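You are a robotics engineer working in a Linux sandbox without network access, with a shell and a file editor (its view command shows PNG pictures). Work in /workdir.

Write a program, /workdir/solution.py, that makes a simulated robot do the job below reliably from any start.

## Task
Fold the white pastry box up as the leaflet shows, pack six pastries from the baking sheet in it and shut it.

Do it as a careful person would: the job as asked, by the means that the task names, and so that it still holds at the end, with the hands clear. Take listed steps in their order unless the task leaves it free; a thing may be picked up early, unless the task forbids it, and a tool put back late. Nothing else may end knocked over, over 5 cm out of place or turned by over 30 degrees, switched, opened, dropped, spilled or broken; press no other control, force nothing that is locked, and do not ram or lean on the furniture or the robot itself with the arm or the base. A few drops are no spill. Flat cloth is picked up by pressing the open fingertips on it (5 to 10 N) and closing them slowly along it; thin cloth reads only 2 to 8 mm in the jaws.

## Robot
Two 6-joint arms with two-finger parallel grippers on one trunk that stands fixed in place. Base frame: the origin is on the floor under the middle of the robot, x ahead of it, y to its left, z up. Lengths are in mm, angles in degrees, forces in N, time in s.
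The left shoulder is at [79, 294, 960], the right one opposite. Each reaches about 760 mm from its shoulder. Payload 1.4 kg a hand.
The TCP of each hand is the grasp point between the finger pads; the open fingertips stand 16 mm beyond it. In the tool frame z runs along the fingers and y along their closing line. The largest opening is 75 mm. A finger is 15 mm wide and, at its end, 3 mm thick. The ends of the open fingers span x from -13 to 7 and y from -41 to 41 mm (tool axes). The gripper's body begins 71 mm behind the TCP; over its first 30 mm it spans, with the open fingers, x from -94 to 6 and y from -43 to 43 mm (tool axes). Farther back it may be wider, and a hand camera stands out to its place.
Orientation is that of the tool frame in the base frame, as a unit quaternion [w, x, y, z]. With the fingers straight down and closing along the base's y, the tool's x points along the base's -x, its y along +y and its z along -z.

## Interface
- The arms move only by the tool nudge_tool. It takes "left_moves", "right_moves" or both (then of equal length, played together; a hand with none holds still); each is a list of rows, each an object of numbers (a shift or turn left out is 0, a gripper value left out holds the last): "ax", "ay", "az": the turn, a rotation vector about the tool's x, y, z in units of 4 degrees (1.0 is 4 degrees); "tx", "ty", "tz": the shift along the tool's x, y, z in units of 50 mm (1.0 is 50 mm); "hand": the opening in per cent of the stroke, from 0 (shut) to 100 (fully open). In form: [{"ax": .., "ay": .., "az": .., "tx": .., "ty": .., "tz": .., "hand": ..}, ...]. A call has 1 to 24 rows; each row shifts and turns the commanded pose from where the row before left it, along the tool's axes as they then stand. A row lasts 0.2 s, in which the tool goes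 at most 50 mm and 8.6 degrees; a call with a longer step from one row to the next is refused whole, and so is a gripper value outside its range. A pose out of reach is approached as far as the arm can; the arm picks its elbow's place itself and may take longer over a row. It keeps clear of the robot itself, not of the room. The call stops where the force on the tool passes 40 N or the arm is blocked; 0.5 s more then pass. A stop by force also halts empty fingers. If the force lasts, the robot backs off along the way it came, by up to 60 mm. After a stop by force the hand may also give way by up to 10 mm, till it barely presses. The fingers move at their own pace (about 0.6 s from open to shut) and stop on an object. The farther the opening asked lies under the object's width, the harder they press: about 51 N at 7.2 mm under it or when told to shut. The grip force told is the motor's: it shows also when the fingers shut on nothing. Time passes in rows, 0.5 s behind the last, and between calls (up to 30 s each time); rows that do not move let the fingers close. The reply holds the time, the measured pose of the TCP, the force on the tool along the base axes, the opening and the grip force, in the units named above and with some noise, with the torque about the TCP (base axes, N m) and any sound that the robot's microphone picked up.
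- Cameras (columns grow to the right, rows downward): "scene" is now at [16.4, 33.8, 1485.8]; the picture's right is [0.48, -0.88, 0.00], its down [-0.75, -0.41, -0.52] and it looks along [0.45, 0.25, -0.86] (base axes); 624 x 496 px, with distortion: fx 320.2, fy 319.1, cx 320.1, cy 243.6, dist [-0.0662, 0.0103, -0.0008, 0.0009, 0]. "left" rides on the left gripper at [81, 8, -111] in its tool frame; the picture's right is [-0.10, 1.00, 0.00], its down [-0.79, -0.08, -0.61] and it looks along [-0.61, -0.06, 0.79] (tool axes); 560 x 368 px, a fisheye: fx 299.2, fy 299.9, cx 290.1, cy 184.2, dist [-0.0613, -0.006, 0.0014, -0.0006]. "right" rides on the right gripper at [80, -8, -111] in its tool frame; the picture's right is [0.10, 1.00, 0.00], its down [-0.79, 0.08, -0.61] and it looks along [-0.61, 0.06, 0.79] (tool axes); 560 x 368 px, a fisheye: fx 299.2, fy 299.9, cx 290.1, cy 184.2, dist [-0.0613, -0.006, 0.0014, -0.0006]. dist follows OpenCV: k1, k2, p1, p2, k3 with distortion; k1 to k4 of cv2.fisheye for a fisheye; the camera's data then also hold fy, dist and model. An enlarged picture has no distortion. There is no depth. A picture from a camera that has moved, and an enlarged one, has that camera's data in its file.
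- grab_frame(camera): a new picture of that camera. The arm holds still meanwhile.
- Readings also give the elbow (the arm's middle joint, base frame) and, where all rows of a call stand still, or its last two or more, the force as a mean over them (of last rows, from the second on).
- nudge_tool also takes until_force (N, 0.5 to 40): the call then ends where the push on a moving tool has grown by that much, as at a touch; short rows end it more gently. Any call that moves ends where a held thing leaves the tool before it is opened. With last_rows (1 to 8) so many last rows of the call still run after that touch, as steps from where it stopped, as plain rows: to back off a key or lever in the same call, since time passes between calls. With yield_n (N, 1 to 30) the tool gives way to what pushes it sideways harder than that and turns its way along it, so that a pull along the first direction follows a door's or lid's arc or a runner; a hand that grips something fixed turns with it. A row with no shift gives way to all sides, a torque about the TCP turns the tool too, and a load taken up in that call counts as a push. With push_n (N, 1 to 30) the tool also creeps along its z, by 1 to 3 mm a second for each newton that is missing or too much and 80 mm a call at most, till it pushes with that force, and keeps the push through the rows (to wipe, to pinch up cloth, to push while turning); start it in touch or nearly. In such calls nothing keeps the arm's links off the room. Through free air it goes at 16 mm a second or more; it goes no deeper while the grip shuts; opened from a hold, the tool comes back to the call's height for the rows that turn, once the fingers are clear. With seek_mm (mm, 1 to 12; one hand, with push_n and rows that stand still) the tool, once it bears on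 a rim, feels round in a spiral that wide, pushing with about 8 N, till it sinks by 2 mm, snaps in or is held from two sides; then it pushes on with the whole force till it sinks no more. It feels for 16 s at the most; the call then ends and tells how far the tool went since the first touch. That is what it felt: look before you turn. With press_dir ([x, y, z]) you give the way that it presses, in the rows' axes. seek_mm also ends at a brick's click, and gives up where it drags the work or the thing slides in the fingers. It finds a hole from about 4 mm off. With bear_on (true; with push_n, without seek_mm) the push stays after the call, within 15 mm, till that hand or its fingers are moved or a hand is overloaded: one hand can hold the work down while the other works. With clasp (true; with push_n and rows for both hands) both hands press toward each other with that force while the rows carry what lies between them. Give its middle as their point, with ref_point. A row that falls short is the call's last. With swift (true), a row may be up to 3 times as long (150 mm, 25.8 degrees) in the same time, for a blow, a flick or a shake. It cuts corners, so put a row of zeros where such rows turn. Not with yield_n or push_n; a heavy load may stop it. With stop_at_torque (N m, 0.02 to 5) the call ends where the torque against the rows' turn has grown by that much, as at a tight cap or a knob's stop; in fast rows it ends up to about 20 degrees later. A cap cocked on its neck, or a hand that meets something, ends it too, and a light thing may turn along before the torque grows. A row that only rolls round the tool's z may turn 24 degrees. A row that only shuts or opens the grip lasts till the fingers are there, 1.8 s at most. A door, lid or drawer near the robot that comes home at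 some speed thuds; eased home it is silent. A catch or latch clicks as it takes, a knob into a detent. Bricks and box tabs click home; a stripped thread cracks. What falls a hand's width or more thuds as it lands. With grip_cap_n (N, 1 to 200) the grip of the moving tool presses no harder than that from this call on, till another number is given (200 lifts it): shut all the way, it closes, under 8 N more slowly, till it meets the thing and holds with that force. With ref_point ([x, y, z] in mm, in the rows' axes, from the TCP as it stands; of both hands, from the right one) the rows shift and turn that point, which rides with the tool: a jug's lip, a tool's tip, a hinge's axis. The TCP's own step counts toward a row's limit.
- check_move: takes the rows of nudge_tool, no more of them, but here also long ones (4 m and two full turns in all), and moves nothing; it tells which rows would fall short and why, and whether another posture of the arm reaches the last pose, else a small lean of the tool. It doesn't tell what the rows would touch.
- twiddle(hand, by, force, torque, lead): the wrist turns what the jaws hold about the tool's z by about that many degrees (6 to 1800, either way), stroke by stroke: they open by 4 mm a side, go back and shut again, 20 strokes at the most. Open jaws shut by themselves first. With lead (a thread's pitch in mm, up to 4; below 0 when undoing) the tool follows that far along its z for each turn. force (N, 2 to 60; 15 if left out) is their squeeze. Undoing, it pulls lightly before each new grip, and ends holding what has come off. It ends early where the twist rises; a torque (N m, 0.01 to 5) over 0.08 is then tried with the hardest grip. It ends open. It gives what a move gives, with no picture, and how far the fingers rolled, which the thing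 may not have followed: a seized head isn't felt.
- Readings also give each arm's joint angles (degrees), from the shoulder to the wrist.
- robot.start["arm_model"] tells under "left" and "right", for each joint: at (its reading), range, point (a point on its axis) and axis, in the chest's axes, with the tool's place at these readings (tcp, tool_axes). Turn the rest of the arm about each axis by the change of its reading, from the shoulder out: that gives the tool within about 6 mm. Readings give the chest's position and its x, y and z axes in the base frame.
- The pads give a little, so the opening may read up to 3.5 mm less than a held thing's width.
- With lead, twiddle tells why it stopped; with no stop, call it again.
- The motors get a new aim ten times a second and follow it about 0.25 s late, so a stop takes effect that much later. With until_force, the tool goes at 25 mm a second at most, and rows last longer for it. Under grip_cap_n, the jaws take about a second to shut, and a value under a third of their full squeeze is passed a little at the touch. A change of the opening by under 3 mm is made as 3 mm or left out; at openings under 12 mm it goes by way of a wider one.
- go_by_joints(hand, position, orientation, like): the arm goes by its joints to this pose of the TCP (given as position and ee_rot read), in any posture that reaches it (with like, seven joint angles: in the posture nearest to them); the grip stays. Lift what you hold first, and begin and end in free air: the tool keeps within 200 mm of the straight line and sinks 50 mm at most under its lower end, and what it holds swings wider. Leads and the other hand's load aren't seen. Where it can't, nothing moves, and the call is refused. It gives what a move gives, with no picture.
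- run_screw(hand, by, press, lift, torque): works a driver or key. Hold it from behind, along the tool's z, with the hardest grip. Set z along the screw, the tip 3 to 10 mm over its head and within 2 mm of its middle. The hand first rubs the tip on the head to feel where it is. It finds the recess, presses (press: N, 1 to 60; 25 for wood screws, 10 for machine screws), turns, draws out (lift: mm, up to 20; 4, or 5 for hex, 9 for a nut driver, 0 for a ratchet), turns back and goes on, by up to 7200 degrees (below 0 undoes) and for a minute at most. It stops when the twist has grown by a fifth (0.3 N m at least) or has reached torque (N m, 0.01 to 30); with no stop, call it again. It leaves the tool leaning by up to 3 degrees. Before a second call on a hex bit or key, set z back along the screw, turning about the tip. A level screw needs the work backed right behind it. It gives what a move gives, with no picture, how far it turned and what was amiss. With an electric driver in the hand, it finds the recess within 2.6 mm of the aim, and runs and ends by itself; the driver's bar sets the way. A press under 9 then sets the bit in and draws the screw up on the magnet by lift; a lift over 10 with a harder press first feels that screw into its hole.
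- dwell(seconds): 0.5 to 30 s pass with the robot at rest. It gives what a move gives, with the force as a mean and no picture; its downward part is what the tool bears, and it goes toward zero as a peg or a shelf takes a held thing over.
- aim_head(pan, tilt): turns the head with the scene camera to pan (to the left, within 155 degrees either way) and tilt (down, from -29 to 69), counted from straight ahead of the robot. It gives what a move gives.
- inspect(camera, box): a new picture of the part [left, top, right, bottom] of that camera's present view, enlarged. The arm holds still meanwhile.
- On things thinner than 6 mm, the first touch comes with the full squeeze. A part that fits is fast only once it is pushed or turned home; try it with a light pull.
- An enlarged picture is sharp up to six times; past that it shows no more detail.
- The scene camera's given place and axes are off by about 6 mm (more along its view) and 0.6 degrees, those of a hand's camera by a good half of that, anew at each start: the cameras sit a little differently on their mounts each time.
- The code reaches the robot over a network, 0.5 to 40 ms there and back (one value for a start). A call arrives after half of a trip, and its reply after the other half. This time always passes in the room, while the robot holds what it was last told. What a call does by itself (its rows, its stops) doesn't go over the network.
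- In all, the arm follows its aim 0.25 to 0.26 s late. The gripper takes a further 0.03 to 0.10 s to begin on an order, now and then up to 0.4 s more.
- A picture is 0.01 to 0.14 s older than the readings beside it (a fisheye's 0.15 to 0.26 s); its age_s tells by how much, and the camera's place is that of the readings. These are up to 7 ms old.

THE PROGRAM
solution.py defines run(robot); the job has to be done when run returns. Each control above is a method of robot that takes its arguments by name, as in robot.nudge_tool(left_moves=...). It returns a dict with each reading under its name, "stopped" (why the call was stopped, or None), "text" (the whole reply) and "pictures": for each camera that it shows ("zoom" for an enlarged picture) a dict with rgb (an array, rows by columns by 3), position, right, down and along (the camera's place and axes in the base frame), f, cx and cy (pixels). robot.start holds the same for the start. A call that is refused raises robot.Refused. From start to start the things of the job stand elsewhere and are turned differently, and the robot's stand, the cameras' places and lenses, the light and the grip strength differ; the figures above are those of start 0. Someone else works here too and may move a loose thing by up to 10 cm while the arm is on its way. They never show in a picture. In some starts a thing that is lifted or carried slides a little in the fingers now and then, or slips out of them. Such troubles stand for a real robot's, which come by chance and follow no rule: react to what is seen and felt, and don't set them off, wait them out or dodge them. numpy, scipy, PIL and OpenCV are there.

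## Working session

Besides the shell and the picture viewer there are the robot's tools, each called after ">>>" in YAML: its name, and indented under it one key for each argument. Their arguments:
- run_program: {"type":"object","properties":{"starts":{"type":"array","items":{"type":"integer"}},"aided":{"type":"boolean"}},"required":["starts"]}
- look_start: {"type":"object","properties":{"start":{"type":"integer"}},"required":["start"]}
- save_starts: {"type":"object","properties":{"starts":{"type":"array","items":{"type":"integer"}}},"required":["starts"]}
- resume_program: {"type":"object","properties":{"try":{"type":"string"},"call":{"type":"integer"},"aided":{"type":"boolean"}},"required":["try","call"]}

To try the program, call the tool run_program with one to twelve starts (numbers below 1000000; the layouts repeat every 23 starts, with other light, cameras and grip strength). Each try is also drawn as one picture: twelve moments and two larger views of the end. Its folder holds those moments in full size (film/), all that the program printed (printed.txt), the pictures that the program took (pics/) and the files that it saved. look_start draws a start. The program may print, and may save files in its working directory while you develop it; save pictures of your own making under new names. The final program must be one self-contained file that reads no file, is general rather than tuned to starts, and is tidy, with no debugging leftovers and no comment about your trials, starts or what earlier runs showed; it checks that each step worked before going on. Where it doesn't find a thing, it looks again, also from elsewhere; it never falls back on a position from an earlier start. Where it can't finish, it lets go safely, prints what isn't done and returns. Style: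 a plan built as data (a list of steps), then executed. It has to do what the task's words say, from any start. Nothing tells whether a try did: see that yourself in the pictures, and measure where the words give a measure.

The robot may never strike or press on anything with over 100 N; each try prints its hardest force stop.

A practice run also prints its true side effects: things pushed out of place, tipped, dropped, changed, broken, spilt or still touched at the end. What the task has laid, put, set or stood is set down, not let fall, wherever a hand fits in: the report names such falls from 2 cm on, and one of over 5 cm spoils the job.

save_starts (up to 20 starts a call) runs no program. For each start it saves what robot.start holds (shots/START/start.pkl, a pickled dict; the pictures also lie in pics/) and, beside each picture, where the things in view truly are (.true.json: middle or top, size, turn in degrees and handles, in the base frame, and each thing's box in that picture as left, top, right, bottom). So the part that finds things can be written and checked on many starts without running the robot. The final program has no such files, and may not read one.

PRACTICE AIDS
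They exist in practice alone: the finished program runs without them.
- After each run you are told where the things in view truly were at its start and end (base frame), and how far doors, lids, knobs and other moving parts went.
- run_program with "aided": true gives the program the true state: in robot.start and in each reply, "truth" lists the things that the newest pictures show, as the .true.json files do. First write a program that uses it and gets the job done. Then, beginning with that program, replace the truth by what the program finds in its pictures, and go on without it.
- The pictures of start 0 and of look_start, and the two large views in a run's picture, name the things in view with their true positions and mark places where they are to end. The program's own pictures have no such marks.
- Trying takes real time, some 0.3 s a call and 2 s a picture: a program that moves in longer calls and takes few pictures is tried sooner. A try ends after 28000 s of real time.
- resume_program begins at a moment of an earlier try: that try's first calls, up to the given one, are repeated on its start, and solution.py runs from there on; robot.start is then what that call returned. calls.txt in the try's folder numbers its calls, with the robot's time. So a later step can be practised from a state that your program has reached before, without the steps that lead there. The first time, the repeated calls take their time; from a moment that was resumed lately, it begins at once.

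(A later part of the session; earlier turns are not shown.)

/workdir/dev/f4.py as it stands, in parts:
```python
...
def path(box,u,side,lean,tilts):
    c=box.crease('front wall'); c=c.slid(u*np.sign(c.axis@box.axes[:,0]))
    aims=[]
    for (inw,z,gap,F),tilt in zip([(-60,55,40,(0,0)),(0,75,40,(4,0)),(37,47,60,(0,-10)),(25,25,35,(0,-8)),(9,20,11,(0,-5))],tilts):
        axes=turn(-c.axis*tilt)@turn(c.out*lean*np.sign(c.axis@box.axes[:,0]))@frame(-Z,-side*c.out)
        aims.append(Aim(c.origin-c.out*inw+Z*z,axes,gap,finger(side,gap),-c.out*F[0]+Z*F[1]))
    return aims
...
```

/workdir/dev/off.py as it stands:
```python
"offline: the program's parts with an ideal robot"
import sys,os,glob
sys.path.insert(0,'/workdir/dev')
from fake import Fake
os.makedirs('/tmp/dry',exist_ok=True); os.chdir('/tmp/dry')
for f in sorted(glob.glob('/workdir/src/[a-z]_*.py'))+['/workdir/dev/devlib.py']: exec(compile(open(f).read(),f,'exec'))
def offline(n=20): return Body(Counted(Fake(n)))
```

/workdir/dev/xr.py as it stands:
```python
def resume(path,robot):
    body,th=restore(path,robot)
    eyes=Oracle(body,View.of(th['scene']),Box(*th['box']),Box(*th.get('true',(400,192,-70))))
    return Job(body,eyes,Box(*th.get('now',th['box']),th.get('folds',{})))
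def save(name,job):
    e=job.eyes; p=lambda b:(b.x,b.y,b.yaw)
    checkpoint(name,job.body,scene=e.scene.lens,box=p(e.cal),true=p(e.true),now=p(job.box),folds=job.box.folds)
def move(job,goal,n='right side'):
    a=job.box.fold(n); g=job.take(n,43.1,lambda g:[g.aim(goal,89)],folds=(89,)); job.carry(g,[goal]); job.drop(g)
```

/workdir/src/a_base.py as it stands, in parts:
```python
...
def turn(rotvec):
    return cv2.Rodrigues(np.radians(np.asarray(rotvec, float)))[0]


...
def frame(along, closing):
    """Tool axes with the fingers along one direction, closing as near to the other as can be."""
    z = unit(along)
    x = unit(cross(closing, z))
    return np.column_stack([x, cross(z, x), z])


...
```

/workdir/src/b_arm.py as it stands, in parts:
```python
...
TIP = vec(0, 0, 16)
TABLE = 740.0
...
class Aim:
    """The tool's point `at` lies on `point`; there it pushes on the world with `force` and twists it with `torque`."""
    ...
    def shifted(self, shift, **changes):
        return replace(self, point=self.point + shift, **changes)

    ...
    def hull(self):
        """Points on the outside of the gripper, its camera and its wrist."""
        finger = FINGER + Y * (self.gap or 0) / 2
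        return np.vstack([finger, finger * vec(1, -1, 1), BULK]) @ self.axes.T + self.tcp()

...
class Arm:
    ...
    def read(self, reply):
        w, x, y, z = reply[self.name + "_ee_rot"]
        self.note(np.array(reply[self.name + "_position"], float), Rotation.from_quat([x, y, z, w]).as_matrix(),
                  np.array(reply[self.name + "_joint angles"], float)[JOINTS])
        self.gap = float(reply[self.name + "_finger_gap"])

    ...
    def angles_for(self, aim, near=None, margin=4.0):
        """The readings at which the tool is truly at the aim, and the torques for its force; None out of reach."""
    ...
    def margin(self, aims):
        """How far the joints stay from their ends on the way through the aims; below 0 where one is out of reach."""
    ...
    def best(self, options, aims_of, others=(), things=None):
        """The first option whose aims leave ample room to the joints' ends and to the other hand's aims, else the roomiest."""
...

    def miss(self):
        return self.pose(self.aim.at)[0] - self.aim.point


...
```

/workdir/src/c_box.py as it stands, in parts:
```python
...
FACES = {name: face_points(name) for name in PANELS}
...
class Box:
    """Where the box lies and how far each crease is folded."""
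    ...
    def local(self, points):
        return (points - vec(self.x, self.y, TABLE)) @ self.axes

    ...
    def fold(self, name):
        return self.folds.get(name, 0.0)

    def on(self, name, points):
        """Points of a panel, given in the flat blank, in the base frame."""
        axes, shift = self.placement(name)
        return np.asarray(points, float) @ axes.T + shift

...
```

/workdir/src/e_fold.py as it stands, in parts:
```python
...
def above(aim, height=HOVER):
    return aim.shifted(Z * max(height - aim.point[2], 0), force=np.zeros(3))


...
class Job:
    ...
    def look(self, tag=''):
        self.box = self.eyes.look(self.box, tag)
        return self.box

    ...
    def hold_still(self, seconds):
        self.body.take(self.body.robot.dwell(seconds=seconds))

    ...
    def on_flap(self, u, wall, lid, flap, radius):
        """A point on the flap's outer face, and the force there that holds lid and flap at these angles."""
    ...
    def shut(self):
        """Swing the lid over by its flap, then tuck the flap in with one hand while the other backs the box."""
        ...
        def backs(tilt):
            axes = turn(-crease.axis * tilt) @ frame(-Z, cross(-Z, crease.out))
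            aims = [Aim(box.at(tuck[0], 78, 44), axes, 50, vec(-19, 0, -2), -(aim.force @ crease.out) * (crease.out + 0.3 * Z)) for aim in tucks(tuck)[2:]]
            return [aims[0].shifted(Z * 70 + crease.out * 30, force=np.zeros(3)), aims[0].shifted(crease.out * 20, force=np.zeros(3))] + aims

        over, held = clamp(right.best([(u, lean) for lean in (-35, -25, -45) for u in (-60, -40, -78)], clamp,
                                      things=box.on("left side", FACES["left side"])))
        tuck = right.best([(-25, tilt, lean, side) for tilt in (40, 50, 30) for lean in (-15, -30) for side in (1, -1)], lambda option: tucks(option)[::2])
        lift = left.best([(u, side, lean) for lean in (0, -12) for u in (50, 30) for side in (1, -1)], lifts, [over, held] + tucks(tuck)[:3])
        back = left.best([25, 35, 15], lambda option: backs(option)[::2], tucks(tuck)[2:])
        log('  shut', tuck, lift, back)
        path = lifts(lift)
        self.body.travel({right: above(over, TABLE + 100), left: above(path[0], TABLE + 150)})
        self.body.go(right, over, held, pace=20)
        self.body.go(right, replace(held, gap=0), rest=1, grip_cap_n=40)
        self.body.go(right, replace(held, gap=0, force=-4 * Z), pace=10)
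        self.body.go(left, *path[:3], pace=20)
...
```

```bash
cd /workdir; cat src/d_see.py; cat dev/xc.py dev/x3.py dev/x4.py dev/mont.py
```

```text
# ---------------------------------------------------------------- cameras

@dataclass
class View:
    """A picture with its camera's place and axes (columns: right, down, along)."""
    lens: dict
    place: np.ndarray
    axes: np.ndarray
    hidden: np.ndarray = None       # pixels where the robot itself may show

    @classmethod
    def of(cls, picture):
        axes = np.column_stack([picture["right"], picture["down"], picture["along"]])
        return cls(picture, np.array(picture["position"], float), Rotation.from_matrix(axes).as_matrix())

    @property
    def rgb(self):
        return self.lens["rgb"]

    def moved(self, change):
        return replace(self, place=self.place + change[:3], axes=turn(change[3:]) @ self.axes)

    def pixels(self, points):
        lens, local = self.lens, (np.asarray(points, float) - self.place) @ self.axes
        depth = np.maximum(local[..., 2], 1.0)
        x, y = local[..., 0] / depth, local[..., 1] / depth
        if lens.get("model") == "fisheye":
            radius = np.maximum(np.hypot(local[..., 0], local[..., 1]), 1e-9)
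            angle = np.minimum(np.arctan2(radius, local[..., 2]), 1.6)
            scale = angle * (1 + sum(k * angle ** (2 * i + 2) for i, k in enumerate(lens["dist"]))) / radius
            x, y = local[..., 0] * scale, local[..., 1] * scale
        elif lens.get("model") == "radial":
            k1, k2, p1, p2, k3 = lens["dist"]
            square = x * x + y * y
            gain = 1 + k1 * square + k2 * square ** 2 + k3 * square ** 3
            x, y = (x * gain + 2 * p1 * x * y + p2 * (square + 2 * x * x),
                    y * gain + 2 * p2 * x * y + p1 * (square + 2 * y * y))
        return np.stack([lens["f"] * x + lens["cx"], lens.get("fy", lens["f"]) * y + lens["cy"]], -1)


def sample(image, pixels, outside=None):
    columns, rows = np.ascontiguousarray(np.moveaxis(pixels, -1, 0), np.float32)
    if outside is None:
        return cv2.remap(image, columns, rows, cv2.INTER_LINEAR, borderMode=cv2.BORDER_REPLICATE)
    return cv2.remap(image, columns, rows, cv2.INTER_NEAREST, borderValue=outside)


def hand_parts(gap):
    """Corners of convex pieces that enclose the gripper, in the tool frame."""
    finger = [(6, 0, 16), (-5, 0, 16), (6, 2.5, 16), (-5, 2.5, 16), (6, 0, -12), (6, 6, -12), (-28, 6, -12), (-28, 0, -12)]
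    root = finger[4:] + [(6, 25, -55), (6, 0, -65), (-65, 25, -52), (-90, 25, -65), (-90, 0, -65), (6, 25, -65)]
    parts = [(np.array(part, float) + vec(0, gap / 2, 0)) * vec(1, side, 1) for side in (1, -1) for part in (finger, root)]
    return parts + [np.array([(x, y, z) for x in (-94, 8) for y in (-45, 45) for z in (-64, -100)], float)]


def filled(corners):
    first, second = np.triu_indices(len(corners), 1)
    return np.vstack([corners] + [corners[first] * t + corners[second] * (1 - t) for t in (0.25, 0.5, 0.75)])


def paint(view, parts, grow):
    mask = np.zeros(view.rgb.shape[:2], np.uint8)
    for corners in parts:
        pixels = np.clip(view.pixels(filled(corners)), -4000, 4000)
        cv2.fillConvexPoly(mask, cv2.convexHull(pixels.round().astype(np.int32)), 1)
    return cv2.dilate(mask, np.ones((2 * grow + 1, 2 * grow + 1), np.uint8))


def picture_normals(view, points, normals, tangents):
    """Pixels of edge points, and the edges' normals there."""
    pixels = view.pixels(points)
    along = view.pixels(points + tangents) - pixels
    across = unit(np.stack([-along[:, 1], along[:, 0]], -1) + 1e-9)
    return pixels, across * np.sign(((view.pixels(points + normals) - pixels) * across).sum(1))[:, None]


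def find_steps(image, hidden, pixels, across, reach):
    """How far along its normal each point's step from bright to dark lies, and whether there is one."""
    offsets = np.arange(-reach - 1, reach + 1.01, 0.5)
    line = pixels[:, None] + offsets[None, :, None] * across[:, None]
    beside = np.stack([-across[:, 1], across[:, 0]], -1)[:, None]
    profile = sum(sample(image, line + k * beside) for k in (-1.5, 0, 1.5)) / 3
    blocked = sample(hidden, line, 1)[:, 2:-2] > 0
    drop = profile[:, :-4] - profile[:, 4:]
    clear = (drop / (profile[:, :-4] + profile[:, 4:] + 20) > 0.06) & ~blocked
    offsets, index = offsets[2:-2], np.arange(len(pixels))
    best = np.clip(np.argmax(drop * clear * np.exp(-0.5 * (offsets / reach) ** 2), 1), 1, len(offsets) - 2)
    before, peak, after = drop[index, best - 1], drop[index, best], drop[index, best + 1]
    fraction = np.clip((before - after) / (2 * np.minimum(before - 2 * peak + after, -1e-6)), -1, 1)
    return offsets[best] + 0.5 * fraction, clear[index, best] & ~blocked[:, len(offsets) // 2]


def fit_outline(view, place, spread, reaches):
    """Fit the flat blank's outline. place(values) gives the view and the box that the values stand for.

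    Returns the values, their information matrix, and the numbers of matched and of found edge points.
    """
    image = cv2.GaussianBlur(view.rgb[..., 2].astype(np.float32), (0, 0), 0.6)
    values, prior = np.zeros(len(spread)), np.asarray(spread, float) ** -2

    def project(trial):
        seen, box = place(trial)
        return seen.pixels(box.at(FLAT_POINTS))

    for reach in reaches:
        seen, box = place(values)
        normals = FLAT_NORMALS @ box.axes.T
        pixels, across = picture_normals(seen, box.at(FLAT_POINTS), normals, cross(Z, normals))
        offsets, found = find_steps(image, view.hidden, pixels, across, reach)
        slopes = np.stack([((project(values + 0.01 * e) - pixels) * across).sum(1) / 0.01 for e in np.eye(len(values))], 1)
        slopes, offsets, change = slopes[found], offsets[found], np.zeros(len(values))
        for scale in reach / vec(2, 4, 6, 8):
            weights = (1 + ((offsets - slopes @ change) / max(scale, 0.4)) ** 2) ** -1.5 / max(scale, 0.7) ** 2 / 3
            information = slopes.T @ (slopes * weights[:, None]) + np.diag(prior)
            change = np.linalg.solve(information, slopes.T @ (weights * offsets) - values * prior)
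        values = values + change
    return values, information, int((np.abs(offsets - slopes @ change) < 1).sum()), int(found.sum())


def fit_view(view, box, spread, reaches=(28, 20, 14, 9, 5, 3, 2, 2)):
    """Where the camera must be for the flat blank to show as it does."""
    change, *rest = fit_outline(view, lambda values: (view.moved(values), box), spread, reaches)
    return (view.moved(change), *rest)


@dataclass
class HandShot:
    """A hand camera's picture with what is needed to place it once the arm's errors are known."""
    arm: Arm
    angles: np.ndarray
    read: View

    def view(self, offset, mount):
        tcp, axes = self.arm.chain(self.angles + offset)[:2]
        place, frame = self.arm.camera
        return replace(self.read, place=tcp + axes @ (place + mount[:3]), axes=axes @ turn(mount[3:]) @ frame)


def hand_shot(body, arm):
    view = View.of(body.robot.grab_frame(camera=arm.name)["pictures"][arm.name])
    axes = view.axes @ arm.camera[1].T
    tcp = view.place - axes @ arm.camera[0]
    view.hidden = paint(view, [part @ axes.T + tcp for part in hand_parts(arm.gap)], 9)
    arm.note(tcp, axes, arm.q)
    return HandShot(arm, arm.true_angles() - arm.offset, view)


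def fit_arms(arms, sightings, box, known):
    """Joint offsets and camera mounts from views of the blank that were fitted with the blank at `box`."""
    spread = np.r_[np.tile([1, 0.8, 0.8, 2, 1.5, 2, 3, 3, 3, 0.3, 0.3, 0.3], 2), 15, 15, 2]

    def split(values):
        errors = {arm: (values[12 * i:12 * i + 6], values[12 * i + 6:12 * i + 12]) for i, arm in enumerate(arms)}
        return errors, Box(*(vec(box.x, box.y, box.yaw) + values[24:]))

    def misfit(values):
        errors, true_box = split(values)
        parts = [values / spread]
        for shot, fitted, root in sightings:
            view = shot.view(*errors[shot.arm])
            shift = box.at(true_box.local(view.place)) - fitted.place
            parts.append(root @ np.r_[shift, turn_of(box.axes @ true_box.axes.T @ view.axes @ fitted.axes.T)])
        return np.concatenate(parts)

    result = least_squares(misfit, known, x_scale=spread, loss="soft_l1", f_scale=2.0, max_nfev=12)
    errors, true_box = split(result.x)
    return result.x, errors, true_box, np.sqrt(np.mean(np.r_[0, result.fun[len(spread):]] ** 2))

def calibration_aims(arm,box,count=8):
    rng=np.random.default_rng(1); found=[]
    for _ in range(1500):
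        seen=box.at(rng.uniform(-60,60),rng.uniform(-110,110),0); away=seen-arm.points[0]
        axes=downward(np.degrees(np.arctan2(away[1],away[0]))+rng.uniform(-75,75),rng.uniform(-20,30),rng.uniform(-50,50))
        along=axes@arm.camera[1][:,2]; camera=seen-along*rng.uniform(220,330)
        aim=Aim(camera+axes@(TIP-arm.camera[0]),axes,STROKE)
        hand=np.vstack(hand_parts(STROKE)+[arm.camera[0],vec(-44,0,-180)])@axes.T+aim.tcp()
        if hand[:,2].min()<TABLE+55 or hand[:,0].min()<210 or hand[:,0].max()>600 or along[2]>-.55: continue
        q=arm.angles_for(aim,None,12)
        if q is not None: found.append((aim,q[0]))
        if len(found)>=80: break
    Q=np.array([q for _,q in found]); pick=[int(np.argmin(np.linalg.norm(Q-Q.mean(0),axis=1)))]
    while len(pick)<count: pick.append(int(np.argmax(np.min([np.linalg.norm(Q-Q[i],axis=1) for i in pick],axis=0))))
    order=[pick.pop(0)]
    while pick: order.append(pick.pop(int(np.argmin([np.abs(Q[i]-Q[order[-1]]).max() for i in pick]))))
    return [found[i][0] for i in order]
def calibrate(body,box):
    sightings=[]; known=np.zeros(27); true=box
    for arm in body.arms:
        aims=calibration_aims(arm,box)
        body.travel({arm:aims[0].shifted(Z*70)})
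        for aim in aims:
            body.travel({arm:aim},rest=1); shot=hand_shot(body,arm)
            v=shot.view(arm.offset,arm.mount); v=replace(v,place=box.at(true.local(v.place)),axes=box.axes@true.axes.T@v.axes)
            fitted,info,good,n=fit_view(v,box,[10,10,10,3,3,3])
            if good>=100 and good>=.8*n:
                root=np.linalg.cholesky(np.linalg.inv(np.linalg.inv(info)+np.diag([.6]*3+[.15]*3)**2)).T
                sightings.append((shot,fitted,root))
            log(arm.name,good,n,fitted.place-v.place,turn_of(fitted.axes@v.axes.T),'miss',arm.miss())
        body.travel({arm:aims[0].shifted(Z*70)}); body.travel({arm:park_aim(arm)})
    known,errors,true,rms=fit_arms(body.arms,sightings,box,known)
    for arm in body.arms:
        arm.offset,arm.mount=errors[arm]; arm.aim=Aim(*arm.pose(),arm.gap); log(arm.name,arm.offset,arm.mount)
    log('box',true,'rms',rms,'n',len(sightings))
    return true
def run(robot):
    job=resume('/workdir/runs/034_start20/ck_A.pkl',robot); L=job.left; R=job.right
    job.box=job.box.folded({'right side':82,'right front ear':0,'right back ear':0})
    S=Box(400,290,-92); A=Box(395,250,-3); T=152
    n='right side'; g=job.take(n,43.1,lambda g:[g.aim(job.box.toward(S,.5),89),g.aim(S,89),g.aim(S,T,4)],folds=(89,))
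    job.carry(g,[Box(390,260,-30),Box(400,290,-60),S]); job.swing(g,T,4); job.hold_still(10); job.look(' bent'); job.swing(g,90,2); job.drop(g); job.rise(L); job.look(' r')
    n='left side'; g=job.take(n,43.1,lambda g:[g.aim(job.box,T,4),g.aim(job.box,90),g.aim(job.box.toward(A,.5),90),g.aim(A,90)],folds=(89,))
    job.swing(g,T,4); job.hold_still(10); job.look(' bent'); job.swing(g,90,2); job.carry(g,[Box(400,290,-60),Box(390,260,-30),A]); job.drop(g); job.rise(L)
    job.look('sides'); save('sides',job)
    for n in('right back ear','right front ear','left back ear','left front ear'):
        job.look(' '+n); job.twist(n,(143 if 'right' in n else -143,104 if 'back' in n else -105,1.4),150,8,push=0)
    job.rise(L); job.unpress(R); job.park(R); job.look('ears'); save('ears',job)
    job.tip_up('front wall',Box(420,300,0),Box(420,250,15)); job.rise(L); job.look('front'); save('front',job)
    job.roll_over(); job.unpress(L); job.park(R); job.hold_still(5); job.look('rolled'); save('rolled',job)
def carry_by(job,name,goal,via=()):
    g=job.take(name,43.1,lambda g:[g.aim(p,89) for p in (*via,goal)],folds=(89,)); job.carry(g,[*via,goal]); job.drop(g); job.rise(job.left)
def run(robot):
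    job=resume('/workdir/runs/042_start20/ck_rolled.pkl',robot); L=job.left; R=job.right
    carry_by(job,'left side',Box(420,270,-7)); job.look(' moved')
    job.tip_up('back wall',Box(420,270,-7),Box(420,260,-3),to=48,seconds=1); job.rise(L); job.look('back'); 
    carry_by(job,'right side',Box(420,245,12)); job.look(' moved'); save('back',job)
    job.crease_flap('lid flap',18,4); job.look('flap'); save('flap',job)
    carry_by(job,'right side',Box(380,350,-90),[Box(400,300,-45)]); job.look('moved')
    job.crease_flap('right lid wing',13,2); job.look('wing')
    carry_by(job,'left side',Box(380,250,-90)); job.look('moved')
    job.crease_flap('left lid wing',13,2); job.look('wing'); save('wings',job)
    carry_by(job,'left side',Box(420,270,-7),[Box(400,280,-45)]); job.look('moved')
    job.tip_up('back wall',Box(420,270,-7),Box(420,260,-3)); job.rise(L); job.look('back')
    carry_by(job,'left side',Box(420,245,8)); job.look(' moved'); save('open',job)
import sys,glob
from PIL import Image,ImageDraw
def mont(files,cols=3,out='/tmp/m.png',scale=1.0):
    ims=[Image.open(f).convert('RGB') for f in files]
    w=int(max(i.width for i in ims)*scale);h=int(max(i.height for i in ims)*scale)
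    W=Image.new('RGB',(w*cols,h*((len(ims)+cols-1)//cols)))
    for k,(i,f) in enumerate(zip(ims,files)):
        i=i.resize((int(i.width*scale),int(i.height*scale)),Image.LANCZOS); ImageDraw.Draw(i).text((3,3),f.split('/')[-1],fill=(255,255,0))
        W.paste(i,(w*(k%cols),h*(k//cols)))
    W.save(out)
if __name__=='__main__':
    run=sorted(glob.glob('/workdir/runs/*'))[-1] if sys.argv[1]=='-' else glob.glob('/workdir/runs/%s*'%sys.argv[1])[0]
    cols=int(sys.argv[2]); scale=float(sys.argv[3]); files=[]
    for pat in sys.argv[4:]:
        files+=[f for f in sorted(glob.glob(run+'/pics/'+pat+'.png')) if '/000_' not in f or pat.startswith('000')] or sorted(glob.glob(run+'/'+pat+'.png'))
    mont(files,cols,scale=scale); print(run,len(files))
```

```bash
cd /workdir; cat > dev/f12.py <<'E'
exec(open('/workdir/dev/off.py').read())
b=offline(); L,R=b.arms
F={'right side':89,'left side':89,'front wall':90,'wall top':90,'inner wall':90,'back wall':17,'lid flap':58,'left lid wing':92,'right lid wing':92}
for e in('right front ear','left front ear','right back ear','left back ear'): F[e]=89
for pose in((410,235,8),(410,200,8),(420,170,0),(400,150,0)):
  box=Box(*pose,F); job=Job(b,None,box)
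  crease, rest, flap = box.crease("back wall"), box.fold("back wall"), box.fold("lid flap")
  raising = [(rest, 0, flap, 28), (36, 1, flap + 6, 28), (56, 3, flap + 7, 28), (74, 7, flap + 7, 28), (84, 16, flap + 8, 25),(88, 30, flap + 8, 20), (89, 46, flap + 8, 15)]
  print(pose)
  for u,side,lean in[(50,1,0),(50,-1,0),(50,1,-12),(50,-1,-12),(30,-1,-25)]:
    out=[]
    for *folds,tilt in raising:
        point, force = job.on_flap(u, *folds, 16)
        axes = turn(-crease.axis * tilt) @ turn(box.axes[:, 1] * lean) @ frame(-Z, side * crease.out)
        a=Aim(point, axes, 0, TIP - Y * side * 2, force)
        out.append(round(L.margin([a])))
        if (u,side,lean)==(50,1,0): print('  ',folds,box.local(point),force@box.axes,axes[:,2]@box.axes)
    print(u,side,lean,out)
E
python3 dev/f12.py
```

```text
(410, 235, 8)
   [17, 0, 58] [ 50.  260.4  71. ] [ 0.  -2.4  0.6] [-0.  -0.5 -0.9]
   [36, 1, 64] [ 50.  224.3 128.9] [-0.  -2.8 -0.6] [-0.  -0.5 -0.9]
   [56, 3, 65] [ 50.  166.8 173.9] [ 0.  -2.5 -1.7] [-0.  -0.5 -0.9]
   [74, 7, 65] [ 50.   98.5 194.4] [ 0.  -1.7 -2.6] [-0.  -0.5 -0.9]
   [84, 16, 66] [ 50.   41.2 190.5] [ 0.  -0.9 -3.7] [ 0.  -0.4 -0.9]
   [88, 30, 66] [ 50.   -5.  171.2] [-0.   0.3 -3.8] [-0.  -0.3 -0.9]
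   [89, 46, 66] [ 50.  -39.2 141.4] [-0.   1.4 -3.5] [-0.  -0.3 -1. ]
50 1 0 [2, -1, 0, 5, 12, 18, 23]
50 -1 0 [-1, -1, -1, -1, -1, -1, -1]
50 1 -12 [24, 20, 20, 25, 31, 36, 41]
50 -1 -12 [-1, -1, -1, -1, -1, -1, -1]
30 -1 -25 [-1, -1, -1, -1, -1, -1, -1]
(410, 200, 8)
   [17, 0, 58] [ 50.  260.4  71. ] [ 0.  -2.4  0.6] [-0.  -0.5 -0.9]
   [36, 1, 64] [ 50.  224.3 128.9] [-0.  -2.8 -0.6] [-0.  -0.5 -0.9]
   [56, 3, 65] [ 50.  166.8 173.9] [ 0.  -2.5 -1.7] [-0.  -0.5 -0.9]
   [74, 7, 65] [ 50.   98.5 194.4] [ 0.  -1.7 -2.6] [-0.  -0.5 -0.9]
   [84, 16, 66] [ 50.   41.2 190.5] [ 0.  -0.9 -3.7] [ 0.  -0.4 -0.9]
   [88, 30, 66] [ 50.   -5.  171.2] [-0.   0.3 -3.8] [-0.  -0.3 -0.9]
   [89, 46, 66] [ 50.  -39.2 141.4] [-0.   1.4 -3.5] [-0.  -0.3 -1. ]
50 1 0 [11, 7, 6, 10, 15, 20, 23]
50 -1 0 [-1, -1, -1, -1, -1, -1, -1]
50 1 -12 [31, 26, 25, 29, 34, 38, 41]
50 -1 -12 [-1, -1, -1, -1, -1, -1, -1]
30 -1 -25 [-1, -1, -1, -1, -1, -1, -1]
(420, 170, 0)
   [17, 0, 58] [ 50.  260.4  71. ] [ 0.  -2.4  0.6] [ 0.  -0.5 -0.9]
   [36, 1, 64] [ 50.  224.3 128.9] [ 0.  -2.8 -0.6] [ 0.  -0.5 -0.9]
   [56, 3, 65] [ 50.  166.8 173.9] [ 0.  -2.5 -1.7] [ 0.  -0.5 -0.9]
   [74, 7, 65] [ 50.   98.5 194.4] [ 0.  -1.7 -2.6] [ 0.  -0.5 -0.9]
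   [84, 16, 66] [ 50.   41.2 190.5] [ 0.  -0.9 -3.7] [ 0.  -0.4 -0.9]
   [88, 30, 66] [ 50.   -5.  171.2] [ 0.   0.3 -3.8] [ 0.  -0.3 -0.9]
   [89, 46, 66] [ 50.  -39.2 141.4] [ 0.   1.4 -3.5] [ 0.  -0.3 -1. ]
50 1 0 [-1, -1, -1, 2, 9, 14, 18]
50 -1 0 [-1, -1, -1, -1, -1, -1, -1]
50 1 -12 [24, 20, 20, 24, 30, 34, 38]
50 -1 -12 [-1, -1, -1, -1, -1, -1, -1]
30 -1 -25 [-1, -1, -1, -1, -1, -1, -1]
(400, 150, 0)
   [17, 0, 58] [ 50.  260.4  71. ] [ 0.  -2.4  0.6] [ 0.  -0.5 -0.9]
   [36, 1, 64] [ 50.  224.3 128.9] [ 0.  -2.8 -0.6] [ 0.  -0.5 -0.9]
   [56, 3, 65] [ 50.  166.8 173.9] [ 0.  -2.5 -1.7] [ 0.  -0.5 -0.9]
   [74, 7, 65] [ 50.   98.5 194.4] [ 0.  -1.7 -2.6] [ 0.  -0.5 -0.9]
   [84, 16, 66] [ 50.   41.2 190.5] [ 0.  -0.9 -3.7] [ 0.  -0.4 -0.9]
   [88, 30, 66] [ 50.   -5.  171.2] [ 0.   0.3 -3.8] [ 0.  -0.3 -0.9]
   [89, 46, 66] [ 50.  -39.2 141.4] [ 0.   1.4 -3.5] [ 0.  -0.3 -1. ]
50 1 0 [10, 6, 5, 9, 14, 18, 22]
50 -1 0 [-1, -1, -1, -1, -1, -1, -1]
50 1 -12 [30, 25, 25, 29, 34, 37, 40]
50 -1 -12 [-1, -1, -1, -1, -1, -1, -1]
30 -1 -25 [-1, -1, -1, -1, -1, -1, -1]
```

```bash
cd /workdir; cat > dev/f12.py <<'E'
exec(open('/workdir/dev/off.py').read())
b=offline(); L,R=b.arms; left,right=L,R
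F={'right side':89,'left side':89,'front wall':90,'wall top':90,'inner wall':90,'back wall':17,'lid flap':58,'left lid wing':92,'right lid wing':92}
for e in('right front ear','left front ear','right back ear','left back ear'): F[e]=89
def dist(a,b): return round(cKDTree(a.hull()).query(b.hull())[0].min())
for pose in((410,235,8),(410,200,8),(420,170,0)):
  box=Box(*pose,F); self=job=Job(b,None,box)
  crease, rest, flap = box.crease("back wall"), box.fold("back wall"), box.fold("lid flap")
  raising = [(rest, 0, flap, 28), (36, 1, flap + 6, 28), (56, 3, flap + 7, 28), (74, 7, flap + 7, 28), (84, 16, flap + 8, 25),(88, 30, flap + 8, 20), (89, 46, flap + 8, 15)]
  tucking = [(89, 46, flap + 12), (89, 53, flap + 18), (90, 59, flap + 28), (90, 65, 94), (90, 70, 104), (90, 76, 105), (90, 81, 101)]
  def clamp(option):
    u, lean = option
    axes = turn(box.axes[:, 1] * lean) @ frame(-Z, box.axes[:, 1])
    aim = Aim(box.at(u, -73.3, 26), axes, 26)
    return [aim.shifted(-axes[:, 2] * 45), aim]
  def lifts(option):
    u, side, lean = option
    aims = []
    for *folds, tilt in raising:
        point, force = self.on_flap(u, *folds, 16)
        axes = turn(-crease.axis * tilt) @ turn(box.axes[:, 1] * lean) @ frame(-Z, side * crease.out)
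        aims.append(Aim(point, axes, 0, TIP - Y * side * 2, force * bool(aims)))
    near = aims[0].shifted(crease.out * 18)
    return [near.shifted(Z * 45), near] + aims
  def tucks(option):
    u, tilt, lean, side = option
    axes = turn(box.axes[:, 1] * lean) @ turn(crease.axis * tilt) @ frame(-Z, side * crease.out)
    at = TIP + X * (5 if axes[2, 0] < 0 else -4)
    aims = [Aim(point, axes, 0, at, force) for point, force in (self.on_flap(u, *folds, 22) for folds in tucking)]
    return [aims[0].shifted(Z * 25 - crease.out * 40, force=np.zeros(3)), aims[0].shifted(Z * 12, force=np.zeros(3))] + aims
  co=right.best([(u, lean) for lean in (-35, -25, -45) for u in (-60, -40, -78)], clamp,things=box.on("left side", FACES["left side"]))
  over,held=clamp(co)
  print(pose,co, 'clamp dir',held.axes[:,2]@box.axes,'x',held.axes[:,0]@box.axes)
  for t in [(-25, tilt, lean, side) for tilt in (40, 50, 30) for lean in (-15, -30) for side in (1, -1)]:
      T=tucks(t); m=R.margin(T[::2])
      if m>0: print('  tuck',t,round(m),'dir',T[2].axes[:,2]@box.axes,'x',T[2].axes[:,0]@box.axes,[[dist(lifts(o)[-1],k) for k in T[:3]] for o in((50,1,-12),(75,1,-12))])
  for o in((50,1,-12),(75,1,-12)): print('  lift',o,[dist(held,a) for a in lifts(o)],'x',lifts(o)[-1].axes[:,0]@box.axes,'dir',lifts(o)[-1].axes[:,2]@box.axes)
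  print([ (a.force@box.axes).round(1)[1:] for a in T[2:]])
E
python3 dev/f12.py
```

```text
(410, 235, 8) (-40, -35) clamp dir [ 0.6  0.  -0.8] x [-0.8 -0.  -0.6]
  tuck (-25, 40, -15, 1) 57 dir [ 0.2  0.6 -0.7] x [-1.   0.  -0.3] [[46, 14, 20], [55, 13, 14]]
  tuck (-25, 40, -30, 1) 66 dir [ 0.4  0.6 -0.7] x [-0.9 -0.  -0.5] [[51, 22, 15], [65, 30, 28]]
  tuck (-25, 50, -15, 1) 51 dir [ 0.2  0.8 -0.6] x [-1.   0.  -0.3] [[54, 26, 25], [61, 27, 27]]
  tuck (-25, 50, -30, 1) 57 dir [ 0.3  0.8 -0.6] x [-0.9 -0.  -0.5] [[57, 28, 28], [71, 43, 40]]
  tuck (-25, 30, -15, 1) 42 dir [ 0.2  0.5 -0.8] x [-1.   0.  -0.3] [[37, 7, 14], [41, 8, 7]]
  tuck (-25, 30, -30, 1) 65 dir [ 0.4  0.5 -0.8] x [-0.9 -0.  -0.5] [[44, 10, 12], [51, 17, 13]]
  lift (50, 1, -12) [312, 309, 291, 258, 203, 145, 97, 57, 21] x [-1.  -0.1 -0.2] dir [ 0.2 -0.3 -0.9]
  lift (75, 1, -12) [318, 313, 296, 265, 211, 156, 113, 70, 32] x [-1.  -0.1 -0.2] dir [ 0.2 -0.3 -0.9]
[array([ 1.7, -3.6]), array([ 3.4, -4.2]), array([ 6.7, -5. ]), array([ 9.6, -5. ]), array([13.2, -4.8]), array([13.9, -3.4]), array([12.8, -2.1])]
(410, 200, 8) (-40, -35) clamp dir [ 0.6  0.  -0.8] x [-0.8 -0.  -0.6]
  tuck (-25, 40, -15, 1) 56 dir [ 0.2  0.6 -0.7] x [-1.   0.  -0.3] [[46, 14, 20], [55, 13, 14]]
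  tuck (-25, 40, -30, 1) 63 dir [ 0.4  0.6 -0.7] x [-0.9 -0.  -0.5] [[51, 22, 15], [65, 30, 28]]
  tuck (-25, 50, -15, 1) 48 dir [ 0.2  0.8 -0.6] x [-1.   0.  -0.3] [[54, 26, 25], [61, 27, 27]]
  tuck (-25, 50, -30, 1) 54 dir [ 0.3  0.8 -0.6] x [-0.9 -0.  -0.5] [[57, 28, 28], [71, 43, 40]]
  tuck (-25, 30, -15, 1) 47 dir [ 0.2  0.5 -0.8] x [-1.   0.  -0.3] [[37, 7, 14], [41, 8, 7]]
  tuck (-25, 30, -30, 1) 69 dir [ 0.4  0.5 -0.8] x [-0.9 -0.  -0.5] [[44, 10, 12], [51, 17, 13]]
  lift (50, 1, -12) [312, 309, 291, 258, 203, 145, 97, 57, 21] x [-1.  -0.1 -0.2] dir [ 0.2 -0.3 -0.9]
  lift (75, 1, -12) [318, 313, 296, 265, 211, 156, 113, 70, 32] x [-1.  -0.1 -0.2] dir [ 0.2 -0.3 -0.9]
[array([ 1.7, -3.6]), array([ 3.4, -4.2]), array([ 6.7, -5. ]), array([ 9.6, -5. ]), array([13.2, -4.8]), array([13.9, -3.4]), array([12.8, -2.1])]
(420, 170, 0) (-40, -35) clamp dir [ 0.6  0.  -0.8] x [-0.8  0.  -0.6]
  tuck (-25, 40, -15, 1) 61 dir [ 0.2  0.6 -0.7] x [-1.   0.  -0.3] [[46, 14, 20], [55, 13, 14]]
  tuck (-25, 40, -30, 1) 62 dir [ 0.4  0.6 -0.7] x [-0.9  0.  -0.5] [[51, 22, 15], [65, 30, 28]]
  tuck (-25, 50, -15, 1) 53 dir [ 0.2  0.8 -0.6] x [-1.   0.  -0.3] [[54, 26, 25], [61, 27, 27]]
  tuck (-25, 50, -30, 1) 52 dir [ 0.3  0.8 -0.6] x [-0.9  0.  -0.5] [[57, 28, 28], [71, 43, 40]]
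  tuck (-25, 30, -15, 1) 54 dir [ 0.2  0.5 -0.8] x [-1.   0.  -0.3] [[37, 7, 14], [41, 8, 7]]
  tuck (-25, 30, -30, 1) 72 dir [ 0.4  0.5 -0.8] x [-0.9  0.  -0.5] [[44, 10, 12], [51, 17, 13]]
  lift (50, 1, -12) [312, 309, 291, 258, 203, 145, 97, 57, 21] x [-1.  -0.1 -0.2] dir [ 0.2 -0.3 -0.9]
  lift (75, 1, -12) [318, 313, 296, 265, 211, 156, 113, 70, 32] x [-1.  -0.1 -0.2] dir [ 0.2 -0.3 -0.9]
[array([ 1.7, -3.6]), array([ 3.4, -4.2]), array([ 6.7, -5. ]), array([ 9.6, -5. ]), array([13.2, -4.8]), array([13.9, -3.4]), array([12.8, -2.1])]
```

```bash
cd /workdir; python3 - <<'E'
import re
s=open('src/e_fold.py').read()
s=s.replace("""(84, 16, flap + 8, 25),
                   (88, 30, flap + 8, 20), (89, 46, flap + 8, 15)]""","""(84, 16, flap + 8, 28),
                   (88, 30, flap + 8, 28), (89, 46, flap + 8, 28)]""")
s=s.replace("""[(-25, tilt, lean, side) for tilt in (40, 50, 30) for lean in (-15, -30) for side in (1, -1)]""","""[(-35, tilt, lean, side) for tilt in (50, 40) for lean in (-30, -15) for side in (1, -1)]""")
s=s.replace("""for lean in (0, -12) for u in (50, 30) for side in (1, -1)], lifts, [over, held] + tucks(tuck)[:3])""","""for lean in (-12, 0) for u in (65, 50) for side in (1, -1)], lifts, tucks(tuck)[:3])""")
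open('src/e_fold.py','w').write(s)
E
dev/mk xr.py x5.py && python3 dev/fake.py 20; tail -32 /tmp/dry/log.txt | cut -c1-160
```

```text
built
dry ok 92 calls 551 rows 156 s; cpu 2.5
   (36, 1, 63.99999999999999, 28) miss [-2.7 -5.4  2.4] F [ 0.1  0.4 -0.2] [-0.  -2.8 -0.6]
look  lift
   (56, 3, 65.0, 28) miss [-3.9 -3.3  1. ] F [0.4 0.1 0.1] [ 0.  -2.5 -1.7]
look  lift
   (74, 7, 65.0, 28) miss [-0.7 -1.3 -0.1] F [-0.2  0.   0.4] [ 0.  -1.7 -2.6]
look  lift
   (84, 16, 66.0, 28) miss [-0.9 -0.7 -0.5] F [-0.3  0.1  0.4] [ 0.  -0.9 -3.7]
look  lift
look  free
   (88, 30, 66.0, 28) miss [-1.8 -0.2 -6.4] F [-0.3  0.8  2. ] [-0.   0.3 -3.8]
look  lift
   (89, 46, 66.0, 28) miss [-2.4  0.4 -7.1] F [-0.4  1.   2.2] [-0.   1.4 -3.5]
look  lift
look  both
look  handed
look  backed
   (89, 53, 76.0) miss [-2.4 -2.8 -8.7] [-1.2 -3.   1. ] F [-0.1 -0.4  0.1] [-0.2  0.4  0.1] [-0.   3.4 -4.2]
look  tuck
   (90, 59, 86.0) miss [-3.1 -2.1 -8.1] [-1.8 -4.   0.5] F [-0.1 -0.3  0. ] [-0.2  0.5  0.4] [ 0.   6.7 -5. ]
look  tuck
   (90, 65, 94) miss [-3.6 -1.2 -7.1] [-2.4 -4.8  0.3] F [-0.  -0.2 -0. ] [-0.1  0.5  0.6] [-0.   9.6 -5. ]
look  tuck
   (90, 70, 104) miss [-7.3  3.  -5.6] [-3.1 -5.8 -0. ] F [-0.1 -1.4  0.7] [-0.1  0.6  0.8] [ 0.  13.2 -4.8]
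look  tuck
   (90, 76, 105) miss [-3.8  0.5 -4.5] [-3.2 -6.  -0.1] F [-0.  -0.1 -0.1] [-0.1  0.6  0.8] [-0.  13.9 -3.4]
look  tuck
   (90, 81, 101) miss [-3.5  0.4 -4. ] [-2.9 -4.4 -0.2] F [-0.  -0.  -0.2] [-0.1  0.2  0.7] [-0.  12.8 -2.1]
look  tuck
look  tucked
look  pressed
look shut
look shut
```

```bash
grep -E '!!|shut|tuck \(' /tmp/dry/log.txt | cut -c1-200
```

```text
  !! call 33: hands 606 table -6 plate 104
  !! call 34: hands 704 table 5 plate 104
  !! call 51: hands 550 table 1 plate 104
  shut (-35, 50, -30, 1) (50, 1, -12) 25
look shut
look shut
```

>>> resume_program:
  try: "043_start20"
  call: 294
  aided: true

```text
start 20: the program crashed; ended at 686 s after 87 calls; force stops 0; side effects: none; picture: runs/048_start20/film.png
truly, at the start (base frame, mm): white pastry box middle [400.0, 192.0, 741.0], turned -70.0 degrees; pastry middle [473.0, -276.0, 753.0], turned -50.0 degrees; white pastry box inside top [402.0, 192.0, 743.0], turned -70.0 degrees; pastry middle [435.0, -173.0, 753.0], turned -81.0 degrees; pastry middle [539.0, -135.0, 753.0], turned -74.0 degrees; pastry middle [468.0, -102.0, 753.0], turned 19.0 degrees; pastry middle [402.0, -243.0, 753.0], turned 92.0 degrees; pastry middle [506.0, -205.0, 753.0], turned 41.0 degrees; white pastry box inner wall middle [261.0, 142.0, 741.0], turned to -0.0 degrees (shut 90.0, open 0.0); white pastry box wall top middle [284.0, 150.0, 741.0], turned to -0.0 degrees (shut 90.0, open 0.0); white pastry box front wall middle [307.0, 159.0, 741.0], turned to -0.0 degrees (shut 90.0, open 0.0); white pastry box right front ear middle [347.0, 42.0, 741.0], turned to 0.0 degrees (shut 90.0, open 0.0); white pastry box right side middle [441.0, 76.0, 741.0], turned to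 0.0 degrees (shut 90.0, open 0.0); white pastry box left front ear middle [264.0, 274.0, 741.0], turned to -0.0 degrees (shut 90.0, open 0.0); white pastry box left side middle [359.0, 308.0, 741.0], turned to 0.0 degrees (shut 90.0, open 0.0); white pastry box back wall middle [493.0, 225.0, 741.0], turned to -0.0 degrees (shut 90.0, open 0.0)
truly, at the end (base frame, mm): white pastry box middle [400.0, 245.0, 741.0], turned 9.0 degrees; pastry middle [473.0, -276.0, 753.0], turned -50.0 degrees; white pastry box inside top [400.0, 247.0, 743.0], turned 9.0 degrees; pastry middle [435.0, -173.0, 753.0], turned -81.0 degrees; pastry middle [539.0, -135.0, 753.0], turned -74.0 degrees; pastry middle [468.0, -102.0, 753.0], turned 19.0 degrees; pastry middle [402.0, -243.0, 753.0], turned 92.0 degrees; pastry middle [506.0, -205.0, 753.0], turned 41.0 degrees; white pastry box left side middle [299.0, 230.0, 763.0], turned to 89.7 degrees (shut 90.0, open 0.0); white pastry box left back ear middle [312.0, 307.0, 763.0], turned to 88.2 degrees (shut 90.0, open 0.0); white pastry box wall top middle [411.0, 173.0, 785.0], turned to 80.2 degrees (shut 90.0, open 0.0); white pastry box inner wall middle [410.0, 176.0, 765.0], turned to 98.7 degrees (shut 90.0, open 0.0); white pastry box front wall middle [411.0, 169.0, 763.0], turned to 89.4 degrees (shut 90.0, open 0.0); white pastry box back wall middle [385.0, 342.0, 747.0], turned to 15.9 degrees (shut 90.0, open 0.0); white pastry box left lid wing middle [275.0, 414.0, 787.0], turned to 89.9 degrees (shut 90.0, open 0.0); white pastry box right back ear middle [465.0, 330.0, 763.0], turned to 88.2 degrees (shut 90.0, open 0.0)
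truly, parts that move: white pastry box inner wall turns from 90 (shut) to 0 (open) degrees: -0 at the start, -0 to 98.7 on the way, 98.7 at the end; white pastry box wall top turns from 90 (shut) to 0 (open) degrees: -0 at the start, -0 to 80.2 on the way, 80.2 at the end; white pastry box front wall turns from 90 (shut) to 0 (open) degrees: -0 at the start, -0 to 89.4 on the way, 89.4 at the end; white pastry box right front ear turns from 90 (shut) to 0 (open) degrees: 0 at the start, 0 to 89.6 on the way, 89.6 at the end; white pastry box right side turns from 90 (shut) to 0 (open) degrees: 0 at the start, 0 to 90 on the way, 90 at the end; white pastry box left front ear turns from 90 (shut) to 0 (open) degrees: -0 at the start, -0 to 89.5 on the way, 89.5 at the end; white pastry box left side turns from 90 (shut) to 0 (open) degrees: 0 at the start, 0 to 89.7 on the way, 89.7 at the end; white pastry box back wall turns from 90 (shut) to 0 (open) degrees: -0 at the start, -0 to 17.9 on the way, 15.9 at the end
Traceback (most recent call last):
  File "solution.py", line 1288, in run
    job.shut(); job.look('shut'); job.hold_still(30); job.look('shut')
    ~~~~~~~~^^
  File "solution.py", line 1161, in shut
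    self.body.travel({right: above(over, TABLE + 100), left: above(path[0], TABLE + 150)})
    ~~~~~~~~~~~~~~~~^^^^^^^^^^^^^^^^^^^^^^^^^^^^^^^^^^^^^^^^^^^^^^^^^^^^^^^^^^^^^^^^^^^^^^
  File "solution.py", line 409, in travel
    self.move({arm: arm.swing_to(aim) for arm, aim in goals.items()}, pace=45, rest=rest)
                    ~~~~~~~~~~~~^^^^^
  File "solution.py", line 297, in swing_to
    raise Failed(f"the {self.name} hand cannot reach {aim.point.round()}")
<run_path>.Failed: the left hand cannot reach [417. 524. 890.]
```

```bash
cd /workdir; dev/lg 'rs|ls|rfe|rbe|lfe|lbe|fw|wt|iw' | grep -E 'CHECK|^\[|shut|^[0-9]'
```

```text
03:58
[303 556s]  moved: [460.3 244.3  14.5] tilt 0 bw=17
[310 570s]  swung: [457.3 247.3  14.8] tilt 17 bw=17 lf=100
[318 578s] lid flap: [458.8 243.3  14.2] tilt 0 bw=18 lf=53
CHECKPOINT flap call 318
[329 595s] moved: [380.9 349.  -90.4] tilt 0 bw=17 lf?=53
[336 610s]  swung: [390.5 352.2 -91.1] tilt 15 bw=15 lf=53 rlw=158
[344 627s] right lid wing: [384.2 346.2 -90.8] tilt 0 bw=15 lf=53 rlw=91
[355 638s] moved: [378.5 249.8 -90.2] tilt 0 bw=16 lf?=53 rlw?=91
[362 654s]  swung: [382.  242.2 -90.1] tilt 14 bw=14 llw=157 lf=53 rlw=91
[370 672s] left lid wing: [376.6 245.2 -90.5] tilt 0 bw=16 llw=90 l=-2 lf=53 rlw=91
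CHECKPOINT wings call 370
[381 686s] moved: [405.3 238.7   7.7] tilt 0 bw=16 llw=90 l?=-2 lf?=53 rlw?=91
CHECKPOINT open call 381
  shut (-35, 50, -30, 1) (50, 1, -12) 25
```

```bash
cd /workdir; python3 - <<'E'
s=open('src/b_arm.py').read()
s=s.replace('''    def miss(self):
''','''    def over(self, aim, height):
        """The aim raised toward that height as far as the arm reaches, without its force."""
        free = replace(aim, force=np.zeros(3), torque=np.zeros(3))
        lifts = (free.shifted(Z * lift) for lift in np.arange(height - aim.point[2], 0, -8))
        return next((lifted for lifted in lifts if self.angles_for(lifted, None, 3)), free)

    def miss(self):
''')
open('src/b_arm.py','w').write(s)
s=open('src/e_fold.py').read()
s=s.replace("left: above(path[0], TABLE + 150)}","left: left.over(path[0], TABLE + 150)}")
open('src/e_fold.py','w').write(s)
E
cat > dev/x6.py <<'E'
def run(robot):
    job=resume('/workdir/runs/048_start20/ck_open.pkl',robot); L=job.left; R=job.right
    job.shut(); job.look('shut'); job.hold_still(30); job.look('shut')
E
dev/mk xr.py x6.py && python3 dev/fake.py 20;grep -E '!!|shut|tuck \(' /tmp/dry/log.txt | cut -c1-200
```

```text
built
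  shut (-35, 50, -30, 1) (50, 1, -12) 25
Traceback (most recent call last):
  File "/workdir/dev/fake.py", line 70, in <module>
    t=time.time(); run(f); print('dry ok',f.calls,'calls',f.rows,'rows',round(f.r['time_s']),'s; cpu',round(time.time()-t,1))
                   ~~~^^^
  File "<string>", line 1283, in run
  File "<string>", line 1167, in shut
  File "<string>", line 415, in travel
  File "<string>", line 297, in swing_to
Failed: the left hand cannot reach [417. 524. 890.]
```

```bash
cd /workdir; sed -i 's/self.angles_for(lifted, None, 3)/self.angles_for(lifted, None, 5)/' src/b_arm.py; dev/mk xr.py x6.py && python3 dev/fake.py 20;grep -E '!!|shut|tuck \(' /tmp/dry/log.txt | cut -c1-200
```

```text
built
dry ok 30 calls 204 rows 56 s; cpu 1.0
  shut (-35, 50, -30, 1) (50, 1, -12) 25
look shut
look shut
```

>>> resume_program:
  try: "048_start20"
  call: 381
  aided: true

```text
start 20: the program ran to its end; ended at 787 s after 55 calls; force stops 0; side effects: bake box flap is still touched; picture: runs/049_start20/film.png
truly, at the start (base frame, mm): white pastry box middle [400.0, 192.0, 741.0], turned -70.0 degrees; pastry middle [473.0, -276.0, 753.0], turned -50.0 degrees; white pastry box inside top [402.0, 192.0, 743.0], turned -70.0 degrees; pastry middle [435.0, -173.0, 753.0], turned -81.0 degrees; pastry middle [539.0, -135.0, 753.0], turned -74.0 degrees; pastry middle [468.0, -102.0, 753.0], turned 19.0 degrees; pastry middle [402.0, -243.0, 753.0], turned 92.0 degrees; pastry middle [506.0, -205.0, 753.0], turned 41.0 degrees; white pastry box inner wall middle [261.0, 142.0, 741.0], turned to -0.0 degrees (shut 90.0, open 0.0); white pastry box wall top middle [284.0, 150.0, 741.0], turned to -0.0 degrees (shut 90.0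, open 0.0); white pastry box front wall middle [307.0, 159.0, 741.0], turned to -0.0 degrees (shut 90.0, open 0.0); white pastry box right front ear middle [347.0, 42.0, 741.0], turned to 0.0 degrees (shut 90.0, open 0.0); white pastry box right side middle [441.0, 76.0, 741.0], turned to 0.0 degrees (shut 90.0, open 0.0); white pastry box left front ear middle [264.0, 274.0, 741.0], turned to -0.0 degrees (shut 90.0, open 0.0); white pastry box left side middle [359.0, 308.0, 741.0], turned to 0.0 degrees (shut 90.0, open 0.0); white pastry box back wall middle [493.0, 225.0, 741.0], turned to -0.0 degrees (shut 90.0, open 0.0)
truly, at the end (base frame, mm): white pastry box middle [468.0, 97.0, 741.0], turned 16.0 degrees; pastry middle [473.0, -276.0, 753.0], turned -50.0 degrees; white pastry box inside top [468.0, 99.0, 743.0], turned 16.0 degrees; pastry middle [435.0, -173.0, 753.0], turned -81.0 degrees; pastry middle [539.0, -135.0, 753.0], turned -74.0 degrees; pastry middle [468.0, -102.0, 753.0], turned 19.0 degrees; pastry middle [402.0, -243.0, 753.0], turned 92.0 degrees; pastry middle [506.0, -205.0, 753.0], turned 41.0 degrees; white pastry box lid flap middle [465.0, 108.0, 909.0], turned to 47.3 degrees (shut 90.0, open 0.0); white pastry box lid middle [451.0, 157.0, 842.0], turned to 56.2 degrees (shut 90.0, open 0.0); white pastry box left lid wing middle [362.0, 115.0, 837.0], turned to 89.8 degrees (shut 90.0, open 0.0); white pastry box back wall middle [444.0, 181.0, 761.0], turned to 62.6 degrees (shut 90.0, open 0.0); white pastry box left back ear middle [373.0, 147.0, 763.0], turned to 88.9 degrees (shut 90.0, open 0.0); white pastry box left side middle [371.0, 69.0, 763.0], turned to 89.7 degrees (shut 90.0, open 0.0); white pastry box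 right lid wing middle [548.0, 169.0, 837.0], turned to 90.9 degrees (shut 90.0, open 0.0); white pastry box wall top middle [489.0, 27.0, 785.0], turned to 80.1 degrees (shut 90.0, open 0.0)
truly, parts that move: white pastry box inner wall turns from 90 (shut) to 0 (open) degrees: -0 at the start, -0 to 100.1 on the way, 98.9 at the end; white pastry box wall top turns from 90 (shut) to 0 (open) degrees: -0 at the start, -0 to 80.4 on the way, 80.1 at the end; white pastry box front wall turns from 90 (shut) to 0 (open) degrees: -0 at the start, -0 to 90 on the way, 90 at the end; white pastry box right front ear turns from 90 (shut) to 0 (open) degrees: 0 at the start, 0 to 0 on the way, 0 at the end; white pastry box right side turns from 90 (shut) to 0 (open) degrees: 0 at the start, 0 to 90 on the way, 90 at the end; white pastry box left front ear turns from 90 (shut) to 0 (open) degrees: -0 at the start, -0 to 89.6 on the way, 89.6 at the end; white pastry box left side turns from 90 (shut) to 0 (open) degrees: 0 at the start, 0 to 89.7 on the way, 89.7 at the end; white pastry box back wall turns from 90 (shut) to 0 (open) degrees: -0 at the start, -0 to 90.6 on the way, 62.6 at the end
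```

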